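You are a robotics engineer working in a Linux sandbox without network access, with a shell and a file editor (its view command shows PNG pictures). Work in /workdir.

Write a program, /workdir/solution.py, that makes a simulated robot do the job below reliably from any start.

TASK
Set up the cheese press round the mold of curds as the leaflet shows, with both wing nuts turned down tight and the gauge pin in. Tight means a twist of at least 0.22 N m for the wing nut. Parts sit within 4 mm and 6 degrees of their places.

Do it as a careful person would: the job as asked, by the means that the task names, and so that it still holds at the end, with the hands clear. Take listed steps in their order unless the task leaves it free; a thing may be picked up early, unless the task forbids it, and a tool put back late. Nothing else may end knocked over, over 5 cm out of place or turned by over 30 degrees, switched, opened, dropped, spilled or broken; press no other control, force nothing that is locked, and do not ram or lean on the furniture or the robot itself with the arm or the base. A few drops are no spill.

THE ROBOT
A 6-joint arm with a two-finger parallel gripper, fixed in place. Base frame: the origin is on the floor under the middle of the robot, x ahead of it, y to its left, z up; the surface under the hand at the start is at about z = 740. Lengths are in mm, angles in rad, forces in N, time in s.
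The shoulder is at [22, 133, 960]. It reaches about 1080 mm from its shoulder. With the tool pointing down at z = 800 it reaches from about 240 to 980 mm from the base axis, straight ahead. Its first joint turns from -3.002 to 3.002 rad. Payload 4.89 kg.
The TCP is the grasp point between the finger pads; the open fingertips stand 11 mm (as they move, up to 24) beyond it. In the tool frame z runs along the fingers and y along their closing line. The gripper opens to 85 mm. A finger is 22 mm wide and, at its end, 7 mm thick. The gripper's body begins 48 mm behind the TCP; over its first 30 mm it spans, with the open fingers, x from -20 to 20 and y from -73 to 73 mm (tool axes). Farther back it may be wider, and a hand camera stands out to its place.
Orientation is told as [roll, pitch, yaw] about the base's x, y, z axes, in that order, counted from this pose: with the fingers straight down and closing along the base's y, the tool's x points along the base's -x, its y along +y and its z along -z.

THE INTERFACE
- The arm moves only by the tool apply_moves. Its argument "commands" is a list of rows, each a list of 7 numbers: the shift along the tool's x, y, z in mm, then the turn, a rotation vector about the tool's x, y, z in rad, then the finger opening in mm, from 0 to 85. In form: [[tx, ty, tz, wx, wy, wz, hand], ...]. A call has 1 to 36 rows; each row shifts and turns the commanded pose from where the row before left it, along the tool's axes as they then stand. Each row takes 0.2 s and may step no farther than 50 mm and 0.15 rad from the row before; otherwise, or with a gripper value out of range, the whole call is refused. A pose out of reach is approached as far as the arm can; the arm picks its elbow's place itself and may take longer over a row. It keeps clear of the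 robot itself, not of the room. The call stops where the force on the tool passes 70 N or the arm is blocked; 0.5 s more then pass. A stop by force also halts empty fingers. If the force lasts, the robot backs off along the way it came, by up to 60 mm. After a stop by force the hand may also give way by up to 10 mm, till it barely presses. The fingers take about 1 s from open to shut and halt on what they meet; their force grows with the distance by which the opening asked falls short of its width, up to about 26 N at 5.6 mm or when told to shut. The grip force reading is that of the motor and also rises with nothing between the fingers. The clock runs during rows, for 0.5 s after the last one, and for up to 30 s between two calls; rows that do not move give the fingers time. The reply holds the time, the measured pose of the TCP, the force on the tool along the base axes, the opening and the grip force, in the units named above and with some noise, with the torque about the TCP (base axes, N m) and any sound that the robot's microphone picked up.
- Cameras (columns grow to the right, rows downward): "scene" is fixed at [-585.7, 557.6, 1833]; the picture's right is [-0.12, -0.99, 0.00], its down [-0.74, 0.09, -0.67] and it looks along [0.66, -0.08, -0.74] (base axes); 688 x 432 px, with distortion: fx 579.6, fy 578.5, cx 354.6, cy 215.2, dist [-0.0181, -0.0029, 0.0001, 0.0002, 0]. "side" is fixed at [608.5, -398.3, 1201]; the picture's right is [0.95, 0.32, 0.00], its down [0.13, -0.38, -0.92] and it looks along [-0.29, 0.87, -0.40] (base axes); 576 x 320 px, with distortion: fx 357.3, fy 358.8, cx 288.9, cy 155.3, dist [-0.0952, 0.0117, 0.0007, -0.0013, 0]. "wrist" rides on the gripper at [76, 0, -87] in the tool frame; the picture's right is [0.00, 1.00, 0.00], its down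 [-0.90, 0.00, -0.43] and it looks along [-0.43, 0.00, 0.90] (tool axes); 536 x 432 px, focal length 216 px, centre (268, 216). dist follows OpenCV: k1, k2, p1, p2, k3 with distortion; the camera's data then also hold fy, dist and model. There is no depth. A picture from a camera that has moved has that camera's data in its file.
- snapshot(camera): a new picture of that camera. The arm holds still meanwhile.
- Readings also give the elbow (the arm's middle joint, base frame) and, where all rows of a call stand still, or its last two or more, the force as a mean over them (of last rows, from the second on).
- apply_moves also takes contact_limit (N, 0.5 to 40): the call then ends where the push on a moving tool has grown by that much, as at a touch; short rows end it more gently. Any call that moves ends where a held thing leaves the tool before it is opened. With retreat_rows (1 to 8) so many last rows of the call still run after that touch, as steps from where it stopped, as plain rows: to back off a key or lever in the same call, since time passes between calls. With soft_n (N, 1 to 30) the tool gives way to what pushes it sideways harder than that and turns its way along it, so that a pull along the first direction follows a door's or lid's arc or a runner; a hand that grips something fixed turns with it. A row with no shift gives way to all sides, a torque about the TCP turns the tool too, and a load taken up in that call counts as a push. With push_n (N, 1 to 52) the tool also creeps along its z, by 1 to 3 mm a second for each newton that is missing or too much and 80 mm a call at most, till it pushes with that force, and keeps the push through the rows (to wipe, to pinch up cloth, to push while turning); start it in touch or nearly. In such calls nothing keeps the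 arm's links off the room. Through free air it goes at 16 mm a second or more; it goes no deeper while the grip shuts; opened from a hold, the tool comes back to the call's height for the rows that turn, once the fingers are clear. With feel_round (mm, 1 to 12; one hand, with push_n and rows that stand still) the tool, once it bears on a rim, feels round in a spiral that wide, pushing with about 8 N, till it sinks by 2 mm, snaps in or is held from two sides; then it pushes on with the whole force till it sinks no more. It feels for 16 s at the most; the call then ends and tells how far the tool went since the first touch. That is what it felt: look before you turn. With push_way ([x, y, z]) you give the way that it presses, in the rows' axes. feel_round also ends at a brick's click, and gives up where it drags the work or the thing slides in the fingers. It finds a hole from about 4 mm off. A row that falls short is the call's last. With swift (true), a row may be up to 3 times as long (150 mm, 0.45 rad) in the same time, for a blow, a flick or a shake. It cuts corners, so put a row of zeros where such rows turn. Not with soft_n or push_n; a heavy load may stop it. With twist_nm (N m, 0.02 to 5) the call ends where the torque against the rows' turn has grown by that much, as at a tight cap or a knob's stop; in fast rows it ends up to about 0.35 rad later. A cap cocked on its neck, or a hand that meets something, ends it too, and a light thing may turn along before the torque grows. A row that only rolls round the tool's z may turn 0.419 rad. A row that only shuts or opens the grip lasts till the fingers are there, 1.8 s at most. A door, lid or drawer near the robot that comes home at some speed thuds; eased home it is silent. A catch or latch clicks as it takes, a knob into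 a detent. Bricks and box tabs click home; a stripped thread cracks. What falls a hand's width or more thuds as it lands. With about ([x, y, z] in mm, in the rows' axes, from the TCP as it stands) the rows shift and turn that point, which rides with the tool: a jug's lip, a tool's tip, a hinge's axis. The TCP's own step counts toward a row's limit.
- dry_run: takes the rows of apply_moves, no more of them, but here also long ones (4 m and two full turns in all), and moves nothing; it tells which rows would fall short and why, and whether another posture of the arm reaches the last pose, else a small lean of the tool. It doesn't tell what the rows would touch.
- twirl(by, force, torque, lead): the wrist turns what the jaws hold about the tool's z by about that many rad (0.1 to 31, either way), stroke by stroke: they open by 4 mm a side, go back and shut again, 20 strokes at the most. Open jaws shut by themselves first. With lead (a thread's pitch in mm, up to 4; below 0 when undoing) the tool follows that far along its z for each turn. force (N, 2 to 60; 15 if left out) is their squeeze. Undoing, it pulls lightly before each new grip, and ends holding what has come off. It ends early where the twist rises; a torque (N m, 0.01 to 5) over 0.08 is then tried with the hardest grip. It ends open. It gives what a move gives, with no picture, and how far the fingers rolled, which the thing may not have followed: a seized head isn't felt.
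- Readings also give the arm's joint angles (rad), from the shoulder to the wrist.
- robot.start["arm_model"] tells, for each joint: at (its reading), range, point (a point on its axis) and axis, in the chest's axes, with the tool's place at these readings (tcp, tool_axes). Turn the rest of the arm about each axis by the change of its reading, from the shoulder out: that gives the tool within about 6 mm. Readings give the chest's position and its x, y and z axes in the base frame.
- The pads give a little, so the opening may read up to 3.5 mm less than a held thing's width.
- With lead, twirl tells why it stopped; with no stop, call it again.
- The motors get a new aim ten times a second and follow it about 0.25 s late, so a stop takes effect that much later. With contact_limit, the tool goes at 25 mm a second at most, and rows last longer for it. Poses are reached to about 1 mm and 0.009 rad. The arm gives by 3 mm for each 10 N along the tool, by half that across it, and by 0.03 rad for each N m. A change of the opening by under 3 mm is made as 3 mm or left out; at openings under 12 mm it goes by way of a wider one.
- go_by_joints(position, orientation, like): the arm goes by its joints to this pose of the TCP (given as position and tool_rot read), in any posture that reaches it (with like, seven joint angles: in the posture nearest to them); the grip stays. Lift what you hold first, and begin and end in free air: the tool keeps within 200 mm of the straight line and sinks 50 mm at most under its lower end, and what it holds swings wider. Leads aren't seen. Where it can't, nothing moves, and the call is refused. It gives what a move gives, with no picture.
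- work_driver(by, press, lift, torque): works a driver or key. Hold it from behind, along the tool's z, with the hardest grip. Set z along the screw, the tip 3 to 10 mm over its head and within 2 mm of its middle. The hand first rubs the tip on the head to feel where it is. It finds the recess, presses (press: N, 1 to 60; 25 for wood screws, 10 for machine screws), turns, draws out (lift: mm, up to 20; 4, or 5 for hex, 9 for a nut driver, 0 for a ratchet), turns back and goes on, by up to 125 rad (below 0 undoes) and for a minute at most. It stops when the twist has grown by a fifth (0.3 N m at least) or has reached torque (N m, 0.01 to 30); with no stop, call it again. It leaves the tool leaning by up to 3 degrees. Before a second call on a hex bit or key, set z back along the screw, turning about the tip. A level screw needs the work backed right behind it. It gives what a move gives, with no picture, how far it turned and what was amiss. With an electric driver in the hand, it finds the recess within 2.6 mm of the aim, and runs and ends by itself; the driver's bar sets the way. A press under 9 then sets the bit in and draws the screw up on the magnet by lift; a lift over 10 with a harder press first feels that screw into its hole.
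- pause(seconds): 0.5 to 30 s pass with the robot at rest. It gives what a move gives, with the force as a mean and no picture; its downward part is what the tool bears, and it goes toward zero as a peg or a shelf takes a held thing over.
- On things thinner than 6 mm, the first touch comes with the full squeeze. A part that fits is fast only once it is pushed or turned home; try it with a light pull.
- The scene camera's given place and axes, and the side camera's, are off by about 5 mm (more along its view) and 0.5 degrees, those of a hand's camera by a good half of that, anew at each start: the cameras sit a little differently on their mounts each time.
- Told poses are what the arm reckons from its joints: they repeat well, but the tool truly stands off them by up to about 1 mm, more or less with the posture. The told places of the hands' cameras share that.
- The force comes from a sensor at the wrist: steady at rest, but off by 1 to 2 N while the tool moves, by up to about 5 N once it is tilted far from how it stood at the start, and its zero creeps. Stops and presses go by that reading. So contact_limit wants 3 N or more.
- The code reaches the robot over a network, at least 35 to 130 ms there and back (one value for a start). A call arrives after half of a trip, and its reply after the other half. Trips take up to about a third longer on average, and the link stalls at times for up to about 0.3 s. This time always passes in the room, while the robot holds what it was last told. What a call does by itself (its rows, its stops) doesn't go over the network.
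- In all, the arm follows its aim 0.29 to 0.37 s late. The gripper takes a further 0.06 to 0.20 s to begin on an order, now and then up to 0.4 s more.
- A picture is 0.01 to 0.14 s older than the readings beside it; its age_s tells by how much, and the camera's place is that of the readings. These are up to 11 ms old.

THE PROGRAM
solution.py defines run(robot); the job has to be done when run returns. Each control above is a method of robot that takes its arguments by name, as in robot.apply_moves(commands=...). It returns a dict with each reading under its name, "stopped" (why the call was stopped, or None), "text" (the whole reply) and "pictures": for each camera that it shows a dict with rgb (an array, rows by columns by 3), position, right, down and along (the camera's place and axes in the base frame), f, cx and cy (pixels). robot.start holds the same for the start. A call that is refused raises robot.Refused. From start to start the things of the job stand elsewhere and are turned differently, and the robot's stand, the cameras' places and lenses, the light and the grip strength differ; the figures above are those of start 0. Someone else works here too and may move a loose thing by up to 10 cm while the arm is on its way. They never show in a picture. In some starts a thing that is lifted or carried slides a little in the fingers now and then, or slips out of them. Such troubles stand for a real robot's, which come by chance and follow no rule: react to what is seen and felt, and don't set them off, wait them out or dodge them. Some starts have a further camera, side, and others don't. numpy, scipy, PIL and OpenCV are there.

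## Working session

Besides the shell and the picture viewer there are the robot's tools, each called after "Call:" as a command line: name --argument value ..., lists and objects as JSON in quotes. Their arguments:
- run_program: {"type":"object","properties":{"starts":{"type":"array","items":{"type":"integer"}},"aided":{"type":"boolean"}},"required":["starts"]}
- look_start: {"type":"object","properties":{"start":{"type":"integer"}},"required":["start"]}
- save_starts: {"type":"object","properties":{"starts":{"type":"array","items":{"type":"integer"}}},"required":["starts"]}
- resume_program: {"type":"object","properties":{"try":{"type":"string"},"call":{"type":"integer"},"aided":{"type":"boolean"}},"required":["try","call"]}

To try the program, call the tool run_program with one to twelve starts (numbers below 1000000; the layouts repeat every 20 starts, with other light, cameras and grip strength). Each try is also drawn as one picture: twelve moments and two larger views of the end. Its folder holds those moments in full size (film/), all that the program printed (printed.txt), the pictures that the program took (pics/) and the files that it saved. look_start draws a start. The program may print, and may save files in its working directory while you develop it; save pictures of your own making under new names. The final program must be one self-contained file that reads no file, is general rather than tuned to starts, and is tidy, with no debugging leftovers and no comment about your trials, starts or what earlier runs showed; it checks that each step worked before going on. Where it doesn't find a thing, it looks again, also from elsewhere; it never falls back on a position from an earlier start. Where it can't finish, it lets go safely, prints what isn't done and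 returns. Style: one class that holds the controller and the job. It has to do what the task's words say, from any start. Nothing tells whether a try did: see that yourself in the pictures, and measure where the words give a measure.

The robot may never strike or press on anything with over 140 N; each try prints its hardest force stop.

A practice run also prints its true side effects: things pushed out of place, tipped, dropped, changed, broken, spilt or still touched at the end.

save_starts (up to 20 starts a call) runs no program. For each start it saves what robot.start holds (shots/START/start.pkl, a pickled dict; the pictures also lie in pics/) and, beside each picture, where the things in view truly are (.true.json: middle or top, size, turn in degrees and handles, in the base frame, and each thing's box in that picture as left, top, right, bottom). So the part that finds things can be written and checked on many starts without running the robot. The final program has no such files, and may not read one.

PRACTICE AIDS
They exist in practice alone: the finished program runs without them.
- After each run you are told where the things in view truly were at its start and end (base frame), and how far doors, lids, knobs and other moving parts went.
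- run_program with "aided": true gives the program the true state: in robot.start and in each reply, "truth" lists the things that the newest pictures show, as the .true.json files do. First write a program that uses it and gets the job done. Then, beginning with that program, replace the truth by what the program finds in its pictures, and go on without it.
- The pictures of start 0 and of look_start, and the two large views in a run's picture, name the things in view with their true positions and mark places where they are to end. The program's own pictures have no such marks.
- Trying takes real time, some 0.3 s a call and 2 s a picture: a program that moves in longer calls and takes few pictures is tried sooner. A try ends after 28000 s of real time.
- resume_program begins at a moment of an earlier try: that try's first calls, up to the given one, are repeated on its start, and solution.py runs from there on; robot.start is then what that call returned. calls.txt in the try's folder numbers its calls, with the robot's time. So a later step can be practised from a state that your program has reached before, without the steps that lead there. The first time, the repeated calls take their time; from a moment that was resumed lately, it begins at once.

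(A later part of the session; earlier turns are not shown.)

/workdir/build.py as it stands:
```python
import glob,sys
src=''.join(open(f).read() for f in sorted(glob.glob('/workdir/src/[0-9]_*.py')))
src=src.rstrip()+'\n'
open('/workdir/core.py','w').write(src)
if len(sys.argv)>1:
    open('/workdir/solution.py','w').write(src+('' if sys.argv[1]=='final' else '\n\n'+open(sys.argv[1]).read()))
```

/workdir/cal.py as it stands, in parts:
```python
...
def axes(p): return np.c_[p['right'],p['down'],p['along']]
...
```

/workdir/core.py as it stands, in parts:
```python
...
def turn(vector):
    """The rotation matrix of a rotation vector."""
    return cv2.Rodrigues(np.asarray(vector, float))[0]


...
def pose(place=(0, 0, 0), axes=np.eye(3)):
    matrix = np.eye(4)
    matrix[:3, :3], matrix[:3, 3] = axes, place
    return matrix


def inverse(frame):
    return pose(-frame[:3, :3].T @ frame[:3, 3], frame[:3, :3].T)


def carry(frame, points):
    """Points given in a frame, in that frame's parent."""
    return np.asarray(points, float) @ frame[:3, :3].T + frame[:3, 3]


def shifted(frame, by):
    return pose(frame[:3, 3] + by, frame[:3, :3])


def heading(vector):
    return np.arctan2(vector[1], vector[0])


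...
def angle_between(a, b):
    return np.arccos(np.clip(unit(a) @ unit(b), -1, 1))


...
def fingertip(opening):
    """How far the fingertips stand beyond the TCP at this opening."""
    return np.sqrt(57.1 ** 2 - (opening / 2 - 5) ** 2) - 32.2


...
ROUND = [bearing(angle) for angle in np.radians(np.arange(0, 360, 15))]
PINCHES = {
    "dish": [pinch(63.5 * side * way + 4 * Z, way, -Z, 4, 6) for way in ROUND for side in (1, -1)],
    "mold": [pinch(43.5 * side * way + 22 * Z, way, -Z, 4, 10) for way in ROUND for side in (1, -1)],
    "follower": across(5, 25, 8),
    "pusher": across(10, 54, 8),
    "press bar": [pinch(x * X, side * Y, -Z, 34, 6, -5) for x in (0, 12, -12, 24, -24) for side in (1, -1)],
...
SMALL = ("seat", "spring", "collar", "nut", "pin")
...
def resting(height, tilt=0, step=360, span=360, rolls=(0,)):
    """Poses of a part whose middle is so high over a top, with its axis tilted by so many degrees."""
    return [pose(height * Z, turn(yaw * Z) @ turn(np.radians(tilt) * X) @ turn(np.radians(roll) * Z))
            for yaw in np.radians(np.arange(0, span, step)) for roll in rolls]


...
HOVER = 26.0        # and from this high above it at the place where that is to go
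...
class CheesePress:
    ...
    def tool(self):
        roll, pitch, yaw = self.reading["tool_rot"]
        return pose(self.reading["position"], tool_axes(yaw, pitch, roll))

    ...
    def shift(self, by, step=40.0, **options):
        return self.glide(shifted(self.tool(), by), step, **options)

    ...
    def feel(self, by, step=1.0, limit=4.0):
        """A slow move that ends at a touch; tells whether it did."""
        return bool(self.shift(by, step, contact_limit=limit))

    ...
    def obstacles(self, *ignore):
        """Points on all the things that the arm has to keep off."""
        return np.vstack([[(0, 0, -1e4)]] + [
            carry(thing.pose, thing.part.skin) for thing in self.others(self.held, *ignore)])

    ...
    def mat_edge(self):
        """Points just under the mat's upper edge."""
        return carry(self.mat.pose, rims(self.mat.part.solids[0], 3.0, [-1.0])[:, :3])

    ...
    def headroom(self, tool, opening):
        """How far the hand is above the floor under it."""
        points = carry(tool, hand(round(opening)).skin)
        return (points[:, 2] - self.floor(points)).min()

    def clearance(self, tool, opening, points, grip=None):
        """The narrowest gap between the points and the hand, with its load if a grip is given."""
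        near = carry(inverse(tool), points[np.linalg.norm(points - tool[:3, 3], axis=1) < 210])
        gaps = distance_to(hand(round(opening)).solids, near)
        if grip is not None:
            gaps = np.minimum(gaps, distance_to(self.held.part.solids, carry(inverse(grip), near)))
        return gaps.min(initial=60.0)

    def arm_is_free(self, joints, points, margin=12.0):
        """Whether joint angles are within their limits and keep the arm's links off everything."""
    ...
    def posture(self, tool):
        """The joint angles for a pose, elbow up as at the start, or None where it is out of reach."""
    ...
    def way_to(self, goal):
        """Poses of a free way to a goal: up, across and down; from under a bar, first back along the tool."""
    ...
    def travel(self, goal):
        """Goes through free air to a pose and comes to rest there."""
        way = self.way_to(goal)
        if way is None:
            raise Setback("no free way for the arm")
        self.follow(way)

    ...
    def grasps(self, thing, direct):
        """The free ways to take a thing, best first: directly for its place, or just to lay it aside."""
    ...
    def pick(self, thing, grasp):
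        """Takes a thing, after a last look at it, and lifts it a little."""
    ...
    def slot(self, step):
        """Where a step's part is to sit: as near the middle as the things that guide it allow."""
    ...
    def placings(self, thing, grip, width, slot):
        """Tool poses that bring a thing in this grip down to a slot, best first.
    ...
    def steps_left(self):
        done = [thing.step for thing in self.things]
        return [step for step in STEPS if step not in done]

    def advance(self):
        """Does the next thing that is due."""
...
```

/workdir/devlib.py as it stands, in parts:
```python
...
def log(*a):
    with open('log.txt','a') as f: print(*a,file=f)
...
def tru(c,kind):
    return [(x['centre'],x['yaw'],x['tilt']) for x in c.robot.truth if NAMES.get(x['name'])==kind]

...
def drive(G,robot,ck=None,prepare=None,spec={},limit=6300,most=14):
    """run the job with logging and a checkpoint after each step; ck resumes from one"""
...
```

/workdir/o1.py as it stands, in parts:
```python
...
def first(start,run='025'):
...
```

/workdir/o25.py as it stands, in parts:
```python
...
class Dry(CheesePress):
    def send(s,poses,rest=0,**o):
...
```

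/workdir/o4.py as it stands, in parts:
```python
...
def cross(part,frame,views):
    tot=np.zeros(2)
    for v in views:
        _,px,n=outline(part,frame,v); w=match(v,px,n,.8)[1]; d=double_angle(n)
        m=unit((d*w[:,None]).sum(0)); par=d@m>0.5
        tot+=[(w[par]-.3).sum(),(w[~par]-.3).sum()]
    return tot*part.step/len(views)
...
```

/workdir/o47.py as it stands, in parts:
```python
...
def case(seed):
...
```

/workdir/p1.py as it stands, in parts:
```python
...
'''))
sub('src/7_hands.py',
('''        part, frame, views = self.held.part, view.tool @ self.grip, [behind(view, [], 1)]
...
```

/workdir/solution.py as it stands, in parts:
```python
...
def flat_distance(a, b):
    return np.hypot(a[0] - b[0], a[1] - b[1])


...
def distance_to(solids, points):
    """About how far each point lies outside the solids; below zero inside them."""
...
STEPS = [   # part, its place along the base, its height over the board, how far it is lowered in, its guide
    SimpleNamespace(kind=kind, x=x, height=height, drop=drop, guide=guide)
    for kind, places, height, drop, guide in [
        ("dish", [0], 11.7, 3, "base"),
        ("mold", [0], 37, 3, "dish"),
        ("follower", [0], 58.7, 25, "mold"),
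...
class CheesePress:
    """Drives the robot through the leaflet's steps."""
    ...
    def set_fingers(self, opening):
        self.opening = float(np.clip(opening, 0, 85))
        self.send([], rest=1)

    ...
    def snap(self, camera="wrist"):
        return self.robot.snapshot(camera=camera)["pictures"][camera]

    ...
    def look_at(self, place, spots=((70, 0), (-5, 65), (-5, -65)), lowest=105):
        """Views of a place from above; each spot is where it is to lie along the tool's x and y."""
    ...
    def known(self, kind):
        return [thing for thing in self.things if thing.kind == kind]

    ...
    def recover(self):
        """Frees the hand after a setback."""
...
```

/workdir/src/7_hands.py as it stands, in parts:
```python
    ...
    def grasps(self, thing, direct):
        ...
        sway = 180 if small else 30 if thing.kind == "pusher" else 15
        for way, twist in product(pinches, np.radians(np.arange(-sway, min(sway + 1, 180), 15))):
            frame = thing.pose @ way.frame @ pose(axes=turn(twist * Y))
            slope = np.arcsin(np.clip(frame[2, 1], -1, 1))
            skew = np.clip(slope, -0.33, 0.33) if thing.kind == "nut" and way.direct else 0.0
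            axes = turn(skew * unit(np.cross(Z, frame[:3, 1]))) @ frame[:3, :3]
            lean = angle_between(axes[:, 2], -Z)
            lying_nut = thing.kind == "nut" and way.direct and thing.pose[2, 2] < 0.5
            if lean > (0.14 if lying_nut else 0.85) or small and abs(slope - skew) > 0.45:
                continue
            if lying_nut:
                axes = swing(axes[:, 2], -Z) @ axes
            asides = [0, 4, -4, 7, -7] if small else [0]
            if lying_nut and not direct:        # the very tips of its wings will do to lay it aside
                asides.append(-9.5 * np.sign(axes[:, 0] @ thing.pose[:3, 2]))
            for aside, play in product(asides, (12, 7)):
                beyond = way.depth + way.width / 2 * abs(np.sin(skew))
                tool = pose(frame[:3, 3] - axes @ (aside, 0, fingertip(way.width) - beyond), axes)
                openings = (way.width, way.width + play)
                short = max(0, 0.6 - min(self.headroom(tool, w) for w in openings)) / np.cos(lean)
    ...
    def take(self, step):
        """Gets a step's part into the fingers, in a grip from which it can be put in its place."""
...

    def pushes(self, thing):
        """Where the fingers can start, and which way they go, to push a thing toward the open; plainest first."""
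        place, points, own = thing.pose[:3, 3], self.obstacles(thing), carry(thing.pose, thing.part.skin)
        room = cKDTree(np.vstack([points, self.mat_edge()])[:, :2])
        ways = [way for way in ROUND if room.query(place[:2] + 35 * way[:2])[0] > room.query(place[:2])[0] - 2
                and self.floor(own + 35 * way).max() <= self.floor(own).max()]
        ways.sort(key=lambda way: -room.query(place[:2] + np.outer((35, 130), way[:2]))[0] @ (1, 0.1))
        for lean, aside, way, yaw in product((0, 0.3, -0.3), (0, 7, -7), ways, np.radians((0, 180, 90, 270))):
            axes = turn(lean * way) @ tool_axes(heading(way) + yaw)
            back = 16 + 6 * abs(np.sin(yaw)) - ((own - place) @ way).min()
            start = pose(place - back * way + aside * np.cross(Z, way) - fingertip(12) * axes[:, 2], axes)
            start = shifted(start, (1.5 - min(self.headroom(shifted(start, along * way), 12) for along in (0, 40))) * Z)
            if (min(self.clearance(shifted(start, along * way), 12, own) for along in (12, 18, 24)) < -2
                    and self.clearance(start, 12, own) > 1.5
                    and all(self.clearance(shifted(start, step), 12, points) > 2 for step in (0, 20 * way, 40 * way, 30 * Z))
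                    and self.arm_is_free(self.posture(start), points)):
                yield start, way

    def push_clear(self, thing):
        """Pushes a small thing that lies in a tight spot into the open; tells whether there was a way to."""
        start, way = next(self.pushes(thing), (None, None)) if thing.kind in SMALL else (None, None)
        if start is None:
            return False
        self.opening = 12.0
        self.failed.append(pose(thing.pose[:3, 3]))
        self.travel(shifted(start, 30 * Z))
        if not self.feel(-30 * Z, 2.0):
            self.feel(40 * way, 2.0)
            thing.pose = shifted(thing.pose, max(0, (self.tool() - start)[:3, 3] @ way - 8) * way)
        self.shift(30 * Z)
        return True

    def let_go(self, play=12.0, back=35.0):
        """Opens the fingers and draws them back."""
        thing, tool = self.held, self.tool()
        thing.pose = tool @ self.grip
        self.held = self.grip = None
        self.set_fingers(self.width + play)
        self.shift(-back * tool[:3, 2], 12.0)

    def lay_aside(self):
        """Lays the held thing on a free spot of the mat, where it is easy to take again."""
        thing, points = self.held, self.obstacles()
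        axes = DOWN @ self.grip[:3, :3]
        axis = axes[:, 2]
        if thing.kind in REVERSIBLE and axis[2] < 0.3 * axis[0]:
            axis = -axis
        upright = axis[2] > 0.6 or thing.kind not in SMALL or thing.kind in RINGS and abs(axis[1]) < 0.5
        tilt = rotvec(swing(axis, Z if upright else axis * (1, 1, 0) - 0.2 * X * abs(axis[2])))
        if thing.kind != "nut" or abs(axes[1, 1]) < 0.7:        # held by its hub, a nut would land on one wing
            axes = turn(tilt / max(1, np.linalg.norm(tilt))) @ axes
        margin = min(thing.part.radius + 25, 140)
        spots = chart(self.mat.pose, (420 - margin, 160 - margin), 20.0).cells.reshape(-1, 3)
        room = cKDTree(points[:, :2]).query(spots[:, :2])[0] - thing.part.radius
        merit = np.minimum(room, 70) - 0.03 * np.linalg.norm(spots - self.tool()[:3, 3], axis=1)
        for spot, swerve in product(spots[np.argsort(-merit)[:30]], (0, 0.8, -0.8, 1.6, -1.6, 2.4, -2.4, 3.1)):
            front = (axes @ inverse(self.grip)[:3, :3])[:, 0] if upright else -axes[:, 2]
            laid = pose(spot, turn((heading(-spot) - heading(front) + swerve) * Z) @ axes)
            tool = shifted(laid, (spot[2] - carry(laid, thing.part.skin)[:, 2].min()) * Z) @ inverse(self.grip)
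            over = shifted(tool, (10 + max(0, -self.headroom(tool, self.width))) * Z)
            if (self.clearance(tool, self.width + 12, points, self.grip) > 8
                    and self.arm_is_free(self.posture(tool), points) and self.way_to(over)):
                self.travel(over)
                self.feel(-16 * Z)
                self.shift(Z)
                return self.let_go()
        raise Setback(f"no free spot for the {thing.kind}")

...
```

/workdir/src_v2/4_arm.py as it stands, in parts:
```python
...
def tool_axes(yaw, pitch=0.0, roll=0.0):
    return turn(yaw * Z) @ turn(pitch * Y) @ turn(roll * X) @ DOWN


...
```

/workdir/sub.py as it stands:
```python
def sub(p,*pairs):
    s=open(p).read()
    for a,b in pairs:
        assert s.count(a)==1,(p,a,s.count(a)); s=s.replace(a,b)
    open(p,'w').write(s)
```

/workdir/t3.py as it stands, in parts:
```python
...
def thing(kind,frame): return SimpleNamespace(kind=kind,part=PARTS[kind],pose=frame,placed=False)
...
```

```bash
cd /workdir; cat > o48.py <<'E'
from o47 import *
for seed in map(int,sys.argv[1:]):
    n,c,t,f=case(seed); loc=lambda F:carry(inverse(c.base.pose),F[:3,3]).round(); B=c.base.pose[:3,:3]
    print('==',seed,t.kind,loc(f),'axis',(B.T@f[:3,2]).round(2))
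    push=c.push_clear; pick=c.pick; aside=c.lay_aside
    def p(t): r=push(t); print(' push',r,loc(t.pose)); return r
    def k(t,g): print(' pick w',g.width,'z',(B.T@g.tool[:3,2]).round(2),'x',(B.T@g.tool[:3,0]).round(2),'cost %.1f'%g.cost); pick(t,g)
    def a(): aside(); print(' aside',loc(t.pose),(B.T@t.pose[:3,2]).round(2))
    c.push_clear,c.pick,c.lay_aside=p,k,a
    for i in range(4):
        try: c.advance(); print(' done'); break
        except Setback as e: print(' setback',e); c.held=c.grip=None
E
(python3 o48.py 1001 2008 > /tmp/a.txt 2>&1 & python3 o48.py 2002 > /tmp/b.txt 2>&1; wait); cat /tmp/a.txt /tmp/b.txt
```

```text
== 1001 nut [ 91. -54.   8.] axis [ 0.78 -0.2  -0.59]
 push True [107. -26.   8.]
 push False [107. -26.   8.]
 setback no grip on the nut would do
 push False [107. -26.   8.]
 setback no grip on the nut would do
 push False [107. -26.   8.]
 setback no grip on the nut would do
 push False [107. -26.   8.]
 setback no grip on the nut would do
== 2008 nut [-99.  35.  10.] axis [0. 0. 1.]
 setback no free way for the arm
 setback no free way for the arm
 setback no free way for the arm
 setback no free way for the arm
== 2002 nut [-99.  32.   8.] axis [-1.   -0.09  0.  ]
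 push True [-126.   16.    8.]
 push True [-149.   -6.  -18.]
 push True [-149.   26.  -18.]
 push True [-157.   -5.  -18.]
 setback no grip on the nut would do
 push True [-166.   26.  -18.]
 pick w 15 z [ 0.03 -0.31 -0.95] x [ 0.08 -0.95  0.31] cost 1.4
 aside [-234.   11.  -18.] [-0.27  0.96  0.  ]
 pick w 15 z [-0.  0. -1.] x [-0.96 -0.27  0.  ] cost 0.6
 aside [-234.   11.  -18.] [-0.27  0.96  0.  ]
 pick w 15 z [-0.  0. -1.] x [-0.96 -0.27  0.  ] cost 0.6
 aside [-234.   11.  -18.] [-0.27  0.96  0.  ]
 setback no grip on the nut would do
 pick w 15 z [-0.  0. -1.] x [-0.96 -0.27  0.  ] cost 0.6
 aside [-234.   11.  -18.] [-0.27  0.96  0.  ]
 pick w 15 z [-0.  0. -1.] x [-0.96 -0.27  0.  ] cost 0.6
 aside [-234.   11.  -18.] [-0.27  0.96  0.  ]
 pick w 15 z [-0.  0. -1.] x [-0.96 -0.27  0.  ] cost 0.6
 aside [-234.   11.  -18.] [-0.27  0.96  0.  ]
 pick w 15 z [-0.  0. -1.] x [-0.96 -0.27  0.  ] cost 0.6
 aside [-234.   11.  -18.] [-0.27  0.96  0.  ]
 setback no grip on the nut would do
 pick w 15 z [-0.  0. -1.] x [-0.96 -0.27  0.  ] cost 0.6
 aside [-234.   11.  -18.] [-0.27  0.96  0.  ]
 pick w 15 z [-0.  0. -1.] x [-0.96 -0.27  0.  ] cost 0.6
 aside [-234.   11.  -18.] [-0.27  0.96  0.  ]
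 pick w 15 z [-0.  0. -1.] x [-0.96 -0.27  0.  ] cost 0.6
 aside [-234.   11.  -18.] [-0.27  0.96  0.  ]
 pick w 15 z [-0.  0. -1.] x [-0.96 -0.27  0.  ] cost 0.6
 aside [-234.   11.  -18.] [-0.27  0.96  0.  ]
 setback no grip on the nut would do
```

```bash
cd /workdir; cat > o49.py <<'E'
from o47 import *
n,c,t,f=case(2002); B=c.base.pose
t.pose=B@pose((-234,11,-26),turn((heading(np.array([-.27,.96,0]))+np.pi/2)*Z))@resting(8.5,90)[0]
print(n,(inverse(B)@t.pose).round(2)); step=c.steps_left()[0]; print(step); slot=c.slot(step)
gs=list(c.grasps(t,True)); print(len(gs))
for g in gs[:16]: print(g.cost,(inverse(g.tool)@t.pose)[:3].round(1).ravel(),len(c.placings(t,inverse(g.tool)@t.pose,g.width,slot)))
print([(x.kind,carry(inverse(B),x.pose[:3,3]).round()) for x in c.things])
g=gs[0]; grip=inverse(g.tool)@t.pose; points=c.obstacles(t)
for spin in np.radians(np.arange(0,360,15)):
    tool=slot.pose@pose(axes=turn(spin*Z))@inverse(grip); j=c.posture(tool)
    print(round(np.degrees(spin)),(B[:3,:3].T@tool[:3,2]).round(2),tool[2,0].round(2),None if j is None else j.round(2),c.posture(shifted(tool,(4+HOVER)*Z)) is not None,round(min(c.clearance(tool,w,points) for w in (42,54)),1),j is not None and c.arm_is_free(j,points))
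E
python3 o49.py
```

```text
16 [[  -0.96    0.     -0.27 -234.  ]
 [  -0.27   -0.      0.96   11.  ]
 [   0.      1.      0.    -17.5 ]
 [   0.      0.      0.      1.  ]]
namespace(kind='nut', x=-95.0, height=182.5, drop=4, guide='rod')
0
[('nut', array([ 95.,   0., 182.])), ('seat', array([ 95.,   0., 112.])), ('stand', array([ 375., -135.,  -19.])), ('pin', array([ 375., -135.,   47.])), ('seat', array([-95.,   0., 112.])), ('collar', array([ 95.,   0., 164.])), ('top bar', array([ -0.,   0., 154.])), ('nut', array([-234.,   11.,  -18.])), ('collar', array([-95.,   0., 164.])), ('spring', array([ 95.,   0., 132.])), ('spring', array([-95.,   0., 132.])), ('press bar', array([ -0.,   0., 100.])), ('base', array([-0.,  0.,  0.])), ('leaflet', array([-110.,  160.,  -38.])), ('dish', array([-0.,  0., 12.])), ('follower', array([-0.,  0., 59.])), ('mold', array([-0.,  0., 37.])), ('pusher', array([-0.,  0., 73.]))]Traceback (most recent call last):
  File "/workdir/o49.py", line 8, in <module>
    g=gs[0]; grip=inverse(g.tool)@t.pose; points=c.obstacles(t)
      ~~^^^
IndexError: list index out of range
```

```bash
cd /workdir; cat > o49.py <<'E'
from o47 import *
n,c,t,f=case(2002); B=c.base.pose
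t.pose=P=B@pose((-234,11,-26),turn((heading(np.array([-.27,.96,0]))+np.pi/2)*Z))@resting(8.5,90)[0]
everything=np.vstack([c.obstacles(t),c.mat_edge()]); points=everything[np.linalg.norm(everything-P[:3,3],axis=1)<260]
for i,way in enumerate(PINCHES['nut'][:2]):
  for twist in np.radians(np.arange(-180,180,15)):
    frame=P@way.frame@pose(axes=turn(twist*Y)); axes=frame[:3,:3]; lean=angle_between(axes[:,2],-Z)
    if lean>0.14: continue
    tool=pose(frame[:3,3]-axes@(0,0,fingertip(way.width)-6),axes)
    print(i,np.degrees(twist),lean,[c.headroom(tool,w) for w in (42,54)],[c.clearance(tool@pose(-b*Z),54,points) for b in (0,20,40)],c.posture(tool),c.arm_is_free(c.posture(tool),everything),c.arm_is_free(c.posture(tool@pose(-40*Z)),everything))
print(len(list(c.grasps(t,True))),len(list(c.grasps(t,False))))
for g in list(c.grasps(t,False))[:5]: print(g.width,g.cost,g.tool[:3,2],c.posture(g.tool))
E
python3 o49.py
```

```text
0 -90.0 2.0000888986069337e-06 [np.float64(2.5), np.float64(4.620848382269855)] [np.float64(35.07566472875651), np.float64(35.07566472875651), np.float64(41.63211069711676)] [ 0.94  0.83  1.36  2.19  1.57 -0.12] False True
1 90.0 2.0000888986069337e-06 [np.float64(2.5), np.float64(4.620848382269855)] [np.float64(35.07566472875651), np.float64(35.07566472875651), np.float64(41.63211069711676)] None False False
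0 92
15 0.5782885510466257 [-0.  0. -1.] [0.94 0.81 1.39 2.2  1.57 1.45]
15 0.6467163139228935 [ 0. -0. -1.] [ 0.94  0.81  1.39  2.2   1.57 -1.69]
15 0.7060274302648324 [-0.  0. -1.] [0.94 0.81 1.39 2.2  1.57 1.45]
15 0.7065339472132144 [ 0. -0. -1.] [ 0.95  0.81  1.38  2.2   1.57 -1.68]
15 0.7065496856440726 [-0.  0. -1.] [0.95 0.81 1.38 2.2  1.57 1.46]
```

```bash
cd /workdir; python3 - <<'E'
from sub import sub
s=open('src/7_hands.py').read()
a=s.index('    def pushes(self, thing):'); b=s.index('    def let_go(self')
s=s[:a]+'''    def pushes(self, thing):
        """Where the fingers can start, and which way they go, to push a thing toward the open; plainest first."""
        place, points, own = thing.pose[:3, 3], self.obstacles(thing), carry(thing.pose, thing.part.skin)
        floor = self.floor(own).max()
        room = cKDTree(np.vstack([points[points[:, 2] > floor + 2], self.mat_edge()])[:, :2])
        ways = [way for way in ROUND if self.floor(own + 35 * way).max() <= floor
                and room.query(place[:2] + 35 * way[:2])[0] > room.query(place[:2])[0] - 2]
        ways.sort(key=lambda way: -room.query(place[:2] + np.outer((35, 130), way[:2]))[0] @ (1, 0.1))
        for lean, aside, way, yaw in product((0, 0.3, -0.3, 0.6, -0.6), (0, 7, -7), ways, np.arange(4) * np.pi / 2):
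            axes = turn(lean * way) @ tool_axes(heading(way) + yaw)
            back = 16 + 6 * abs(np.sin(yaw)) - ((own - place) @ way).min()
            start = pose(place - back * way + aside * np.cross(Z, way) - fingertip(12) * axes[:, 2], axes)
            start[2, 3] += 1.5 - min(self.headroom(shifted(start, along * way), 12) for along in (0, 40))
            path = [shifted(start, step) for step in (30 * Z, 0, 20 * way, 40 * way)]
            if (min(self.clearance(shifted(start, along * way), 12, own) for along in (12, 18, 24)) < -2
                    and self.clearance(start, 12, own) > 1.5
                    and all(self.clearance(tool, 12, points) > 2 for tool in path)
                    and self.arm_is_free(self.posture(start), points)):
                yield start, way

    def push_clear(self, thing):
        """Pushes a small thing that lies in a tight spot into the open; tells whether there was a way to."""
        self.opening = 12.0
        for start, way in islice(self.pushes(thing), 12 * (thing.kind in SMALL)):
            if self.way_to(shifted(start, 30 * Z)):
                self.failed.append(pose(thing.pose[:3, 3]))
                self.travel(shifted(start, 30 * Z))
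                if not self.feel(-30 * Z, 2.0):
                    self.feel(40 * way, 2.0)
                    thing.pose = shifted(thing.pose, max(0, (self.tool() - start)[:3, 3] @ way - 8) * way)
                self.shift(30 * Z)
                return True
        return False

'''+s[b:]
open('src/7_hands.py','w').write(s)
sub('src/7_hands.py',("spots[np.argsort(-merit)[:30]]","spots[np.argsort(-merit)[:200:5]]"),
("and self.arm_is_free(self.posture(tool), points) and self.way_to(over)):","and self.arm_is_free(self.posture(tool), points, 30.0) and self.way_to(over)):"))
E
python3 build.py; grep -n "def arm_balls" -A22 src/4_arm.py; (timeout 560 python3 o47.py 1000 270 > /tmp/a.txt 2>&1 & timeout 560 python3 o47.py 2000 270 > /tmp/b.txt 2>&1; wait); cat /tmp/a.txt /tmp/b.txt | cut -c1-280
```

```text
34:def arm_balls(arm, joints):
35-    """Middles and radii of balls that cover the forearm and the wrist."""
36-    _, points, axes = arm_pose(arm, joints)
37-    links = [(points[2], points[3] + 40 * unit(points[3] - points[2]), 44), (points[3] + 50 * axes[3], points[4], 46),
38-             (points[4] + 25 * axes[4], points[5] - 100 * axes[5], 46), (points[5] - 140 * axes[5], points[5], 46)]
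39-    along = np.linspace(0, 1, 9)[:, None]
40-    return (np.vstack([a + along * (b - a) for a, b, _ in links]),
41-            np.repeat([radius for _, _, radius in links], len(along)))
42-
43-
44-def tool_axes(yaw, pitch=0.0, roll=0.0):
45-    return turn(yaw * Z) @ turn(pitch * Y) @ turn(roll * X) @ DOWN
46-
47-
48-def poses_between(start, goal, step=40.0, long_way=False):
49-    """Poses along a straight move, in steps that one row may take."""
50-    lean = rotvec(swing(start[:3, 2], goal[:3, 2]))
51-    twist = rotvec((turn(lean) @ start[:3, :3]).T @ goal[:3, :3])[2]
52-    twist -= 2 * np.pi * np.sign(twist) * long_way
53-    shift = goal[:3, 3] - start[:3, 3]
54-    count = int(np.ceil(max(np.linalg.norm(shift) / step, np.hypot(np.linalg.norm(lean), twist) / 0.14, 1)))
55-    return [pose(start[:3, 3] + t * shift, turn(t * lean) @ start[:3, :3] @ turn(t * twist * Z))
56-            for t in np.arange(1, count + 1) / count]
FAIL 1010 13 seat t0 [-79. -19.   3.] r787 ['no grip on the seat would do', 'no grip on the seat would do', 'no grip on the seat would do'] ['PUSH0', 'PUSH0', 'PUSH0'] 24s
FAIL 1022 17 seat t0 [67. 46.  3.] r752 ['no grip on the seat would do', 'no grip on the seat would do', 'no grip on the seat would do'] ['PUSH0', 'PUSH0', 'PUSH0'] 18s
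FAIL 1023 5 spring t90 [-82.   6.   8.] r826 ['no grip on the spring would do', 'no grip on the spring would do', 'no grip on the spring would do'] ['PUSH0', 'PUSH0', 'PUSH0'] 19s
FAIL 1026 12 seat t0 [-78.  23.   3.] r876 ['no grip on the seat would do', 'no grip on the seat would do', 'no grip on the seat would do'] ['PUSH0', 'PUSH0', 'PUSH0'] 21s
FAIL 1028 11 nut t90 [ 92. -30.   8.] r800 ['no grip on the nut would do', 'no grip on the nut would do', 'no grip on the nut would do'] ['PUSH1', 'PUSH0', 'PUSH0', 'PUSH0'] 12s
late 1032 8 nut t0 [-162.  -54.  -16.] r844 ['no free way for the arm'] ['cost1.7/w42', 'ASIDE'] 7s
FAIL 1040 6 nut t126 [-90. -18.   8.] r681 ['no grip on the nut would do', 'no grip on the nut would do', 'no grip on the nut would do'] ['PUSH1', 'PUSH0', 'PUSH0', 'PUSH0'] 16s
41 cases
late 2002 16 nut t90 [-99.  32.   8.] r765 ['no grip on the nut would do'] ['PUSH1', 'PUSH1', 'PUSH1', 'PUSH1', 'PUSH1', 'cost1.4/w15', 'ASIDE', 'cost1.1/w42'] 18s
late 2006 3 nut t90 [-82.  60.   8.] r815 ['no free way for the arm'] ['cost2.5/w15', 'ASIDE', 'cost1.1/w42', 'short0/z0.0/w864'] 9s
FAIL 2008 13 nut t0 [-99.  35.  10.] r844 ['no grip on the nut would do', 'no grip on the nut would do', 'no grip on the nut would do'] ['PUSH0', 'PUSH0', 'PUSH0'] 13s
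FAIL 2015 15 collar t0 [-81.   6.   3.] r731 ['no grip on the collar would do', 'no grip on the collar would do', 'no grip on the collar would do'] ['PUSH0', 'PUSH0', 'PUSH0'] 25s
FAIL 2018 6 collar t0 [-86. -25.   3.] r673 ['no grip on the collar would do', 'no grip on the collar would do', 'no grip on the collar would do'] ['PUSH0', 'PUSH0', 'PUSH0'] 17s
FAIL 2024 4 nut t126 [-93.  24.   8.] r736 ['no grip on the nut would do', 'no grip on the nut would do', 'no grip on the nut would do'] ['PUSH1', 'looks1', 'PUSH0', 'PUSH0', 'PUSH0'] 100s
FAIL 2026 17 seat t0 [-76. -22.   3.] r712 ['no grip on the seat would do', 'no grip on the seat would do', 'no grip on the seat would do'] ['PUSH0', 'PUSH0', 'PUSH0'] 17s
FAIL 2028 11 collar t0 [74. 40.  3.] r871 ['no grip on the collar would do', 'no grip on the collar would do', 'no grip on the collar would do'] ['PUSH0', 'PUSH0', 'PUSH0'] 18s
28 cases
```

```bash
cd /workdir; (python3 o48.py 1028 1040 > /tmp/a.txt 2>&1 & python3 o48.py 2002 > /tmp/b.txt 2>&1; wait); cat /tmp/a.txt /tmp/b.txt
```

```text
== 1028 nut [ 92. -30.   8.] axis [ 0.36 -0.93  0.  ]
 push True [ 69. -53.   8.]
 push False [ 69. -53.   8.]
 setback no grip on the nut would do
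 push False [ 69. -53.   8.]
 setback no grip on the nut would do
 push False [ 69. -53.   8.]
 setback no grip on the nut would do
 push False [ 69. -53.   8.]
 setback no grip on the nut would do
== 1040 nut [-90. -18.   8.] axis [-0.62  0.53 -0.59]
 push True [-58. -18.   8.]
 push False [-58. -18.   8.]
 setback no grip on the nut would do
 push False [-58. -18.   8.]
 setback no grip on the nut would do
 push False [-58. -18.   8.]
 setback no grip on the nut would do
 push False [-58. -18.   8.]
 setback no grip on the nut would do
== 2002 nut [-99.  32.   8.] axis [-1.   -0.09  0.  ]
 push True [-126.   16.    8.]
 push True [-149.   -6.  -18.]
 push True [-149.   26.  -18.]
 push True [-157.   -5.  -18.]
 setback no grip on the nut would do
 push True [-166.   26.  -18.]
 pick w 15 z [ 0.03 -0.31 -0.95] x [ 0.08 -0.95  0.31] cost 1.4
 aside [-254.  -29.  -18.] [-0.3   0.95  0.  ]
 pick w 42 z [-0.  0. -1.] x [ 0.3  -0.95 -0.  ] cost 1.1
 done
```

```bash
cd /workdir; python3 - <<'E'
from sub import sub
sub('src/7_hands.py',
("""            if lean > (0.14 if lying_nut else 0.85) or small and abs(slope - skew) > 0.45:
                continue
            if lying_nut:
""","""            askew = small and abs(slope - skew) > (0.14 if lying_nut else 0.45)
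            if askew or lean > (0.14 if lying_nut and direct else 0.85):
                continue
            if lying_nut and lean <= 0.14:
"""),
("""        floor = self.floor(own).max()
        room = cKDTree(np.vstack([points[points[:, 2] > floor + 2], self.mat_edge()])[:, :2])
        ways = [way for way in ROUND if self.floor(own + 35 * way).max() <= floor
                and room.query(place[:2] + 35 * way[:2])[0] > room.query(place[:2])[0] - 2]
""","""        room = cKDTree(np.vstack([points[points[:, 2] > own[:, 2].min() + 2], self.mat_edge()])[:, :2])

        def passable(way):
            swept = np.vstack([own + along * way + 1.5 * Z for along in (12, 24, 36)])
            return room.query(place[:2] + 35 * way[:2])[0] > room.query(place[:2])[0] - 2 and all(
                distance_to(other.part.solids, carry(inverse(other.pose), swept)).min() > -1
                for other in self.others(thing) + [self.mat])

        ways = list(filter(passable, ROUND))
"""))
E
python3 build.py; cat > t13.py <<'E'

import sys; sys.path.insert(0,"/workdir")
import devlib,os,time
def run(robot):
    n=int(os.getcwd().split('start')[-1]); log=devlib.log; rng=np.random.default_rng(n)
    def work(self):
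        c=self
        def persist(f,most=5):
            errs=[]
            while len(errs)<most:
                try:
                    if errs or c.trouble: c.recover()
                    c.trouble=False; f(); return errs,True
                except (Setback,ValueError) as e:
                    errs.append(str(e)[:40])
                    if sum('nowhere' in e for e in errs)>1: break
            return errs,False
        c.trouble=False
        while c.steps_left()[0].kind!='seat':
            if not persist(c.advance)[1]: return
        kinds=['nut','spring','collar','seat','nut','spring']; kinds=kinds[n%6:]+kinds[:n%6]
        for kind in kinds:
            if time.time()-devlib.T0>1500: break
            step=[s for s in STEPS if s.kind==kind][rng.integers(2)]
            if not persist(lambda:c.take(step))[1]: return
            t=c.held; slot=c.slot(step); p=c.placings(t,c.grip,c.width,slot)[0]
            off=c.base.pose[:3,:3]@np.r_[np.sign(step.x)*rng.uniform(-5,25),rng.choice([-1,-1,1])*rng.uniform(12,40),0]
            try: c.travel(shifted(p.tool,(slot.drop+HOVER)*Z+off))
            except Setback as e: c.trouble=True; continue
            c.set_fingers(c.width+12); c.send([],rest=5); c.trouble=True; c.snap(); t0=c.reading['clock']
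            c.recover(); c.trouble=False; c.things=[t]+c.others(t); c.look_at(t.pose[:3,3],((0,0),),200)
            others=[o for o in c.known(kind) if o is not t]
            for o in others: o.step='hidden'
            where=[(carry(inverse(c.base.pose),np.array(x[0])).round().tolist(),x[2]) for x in devlib.tru(c,kind) if all(flat_distance(np.array(x[0]),o.pose[:3,3])>10 for o in others)]
            log('DROPPED',kind,where)
            errs,ok=persist(lambda:c.take(step))
            print(kind,where,'OK' if ok else 'LOST',errs,'%.0f s'%(c.reading['clock']-t0))
            for o in others: o.step=None
            if not ok: return
            persist(lambda:c.lay_aside() if c.held else None)
    CheesePress.work=work
    devlib.drive(globals(),robot,limit=2500,most=14)
E
(timeout 100 python3 o48.py 1028 1040 > /tmp/a.txt 2>&1 & timeout 100 python3 o25.py 14 16 > /tmp/b.txt 2>&1; wait); cat /tmp/a.txt /tmp/b.txt; python3 build.py t13.py; python3 -m pyflakes solution.py 2>/dev/null | head; grep -E "advance (press bar|seat)" runs/043_start2214/log.txt
```

```text
== 1028 nut [ 92. -30.   8.] axis [ 0.36 -0.93  0.  ]
 pick w 42 z [-0.18  0.47 -0.87] x [ 0.31 -0.81 -0.5 ] cost 1.8
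 aside [226.  -9. -18.] [0.8 0.6 0. ]
 pick w 42 z [-0.  0. -1.] x [-0.8 -0.6 -0. ] cost 1.1
 done
== 1040 nut [-90. -18.   8.] axis [-0.62  0.53 -0.59]
 push False [-90. -18.   8.]
 setback no grip on the nut would do
 push False [-90. -18.   8.]
 setback no grip on the nut would do
 push False [-90. -18.   8.]
 setback no grip on the nut would do
 push False [-90. -18.   8.]
 setback no grip on the nut would do
14 29s 1307 press bar: cost0.7/w34 | nut: cost2.4/w42 ASIDE cost1.6/w42 short0/z-0.0/w864 | nut: cost1.3/w42 short0/z0.0/w864
16 33s 1359 press bar: cost0.7/w34 | nut: cost2.7/w42 short0/z0.0/w857 | nut: ASIDE cost1.1/w42 short0/z0.0/w864
#217 advance press bar 443.70 1321.88 102.73
#261 advance seat 521.40 1486.44 109.11
#296 advance seat 584.70 1635.81 116.29
```

```bash
cd /workdir; sed -i 's/devlib.T0>1500/devlib.T0>1850/' t13.py; sed -i 's/limit=2500/limit=2300/' t13.py; python3 build.py t13.py
```

```text
(no output)
```

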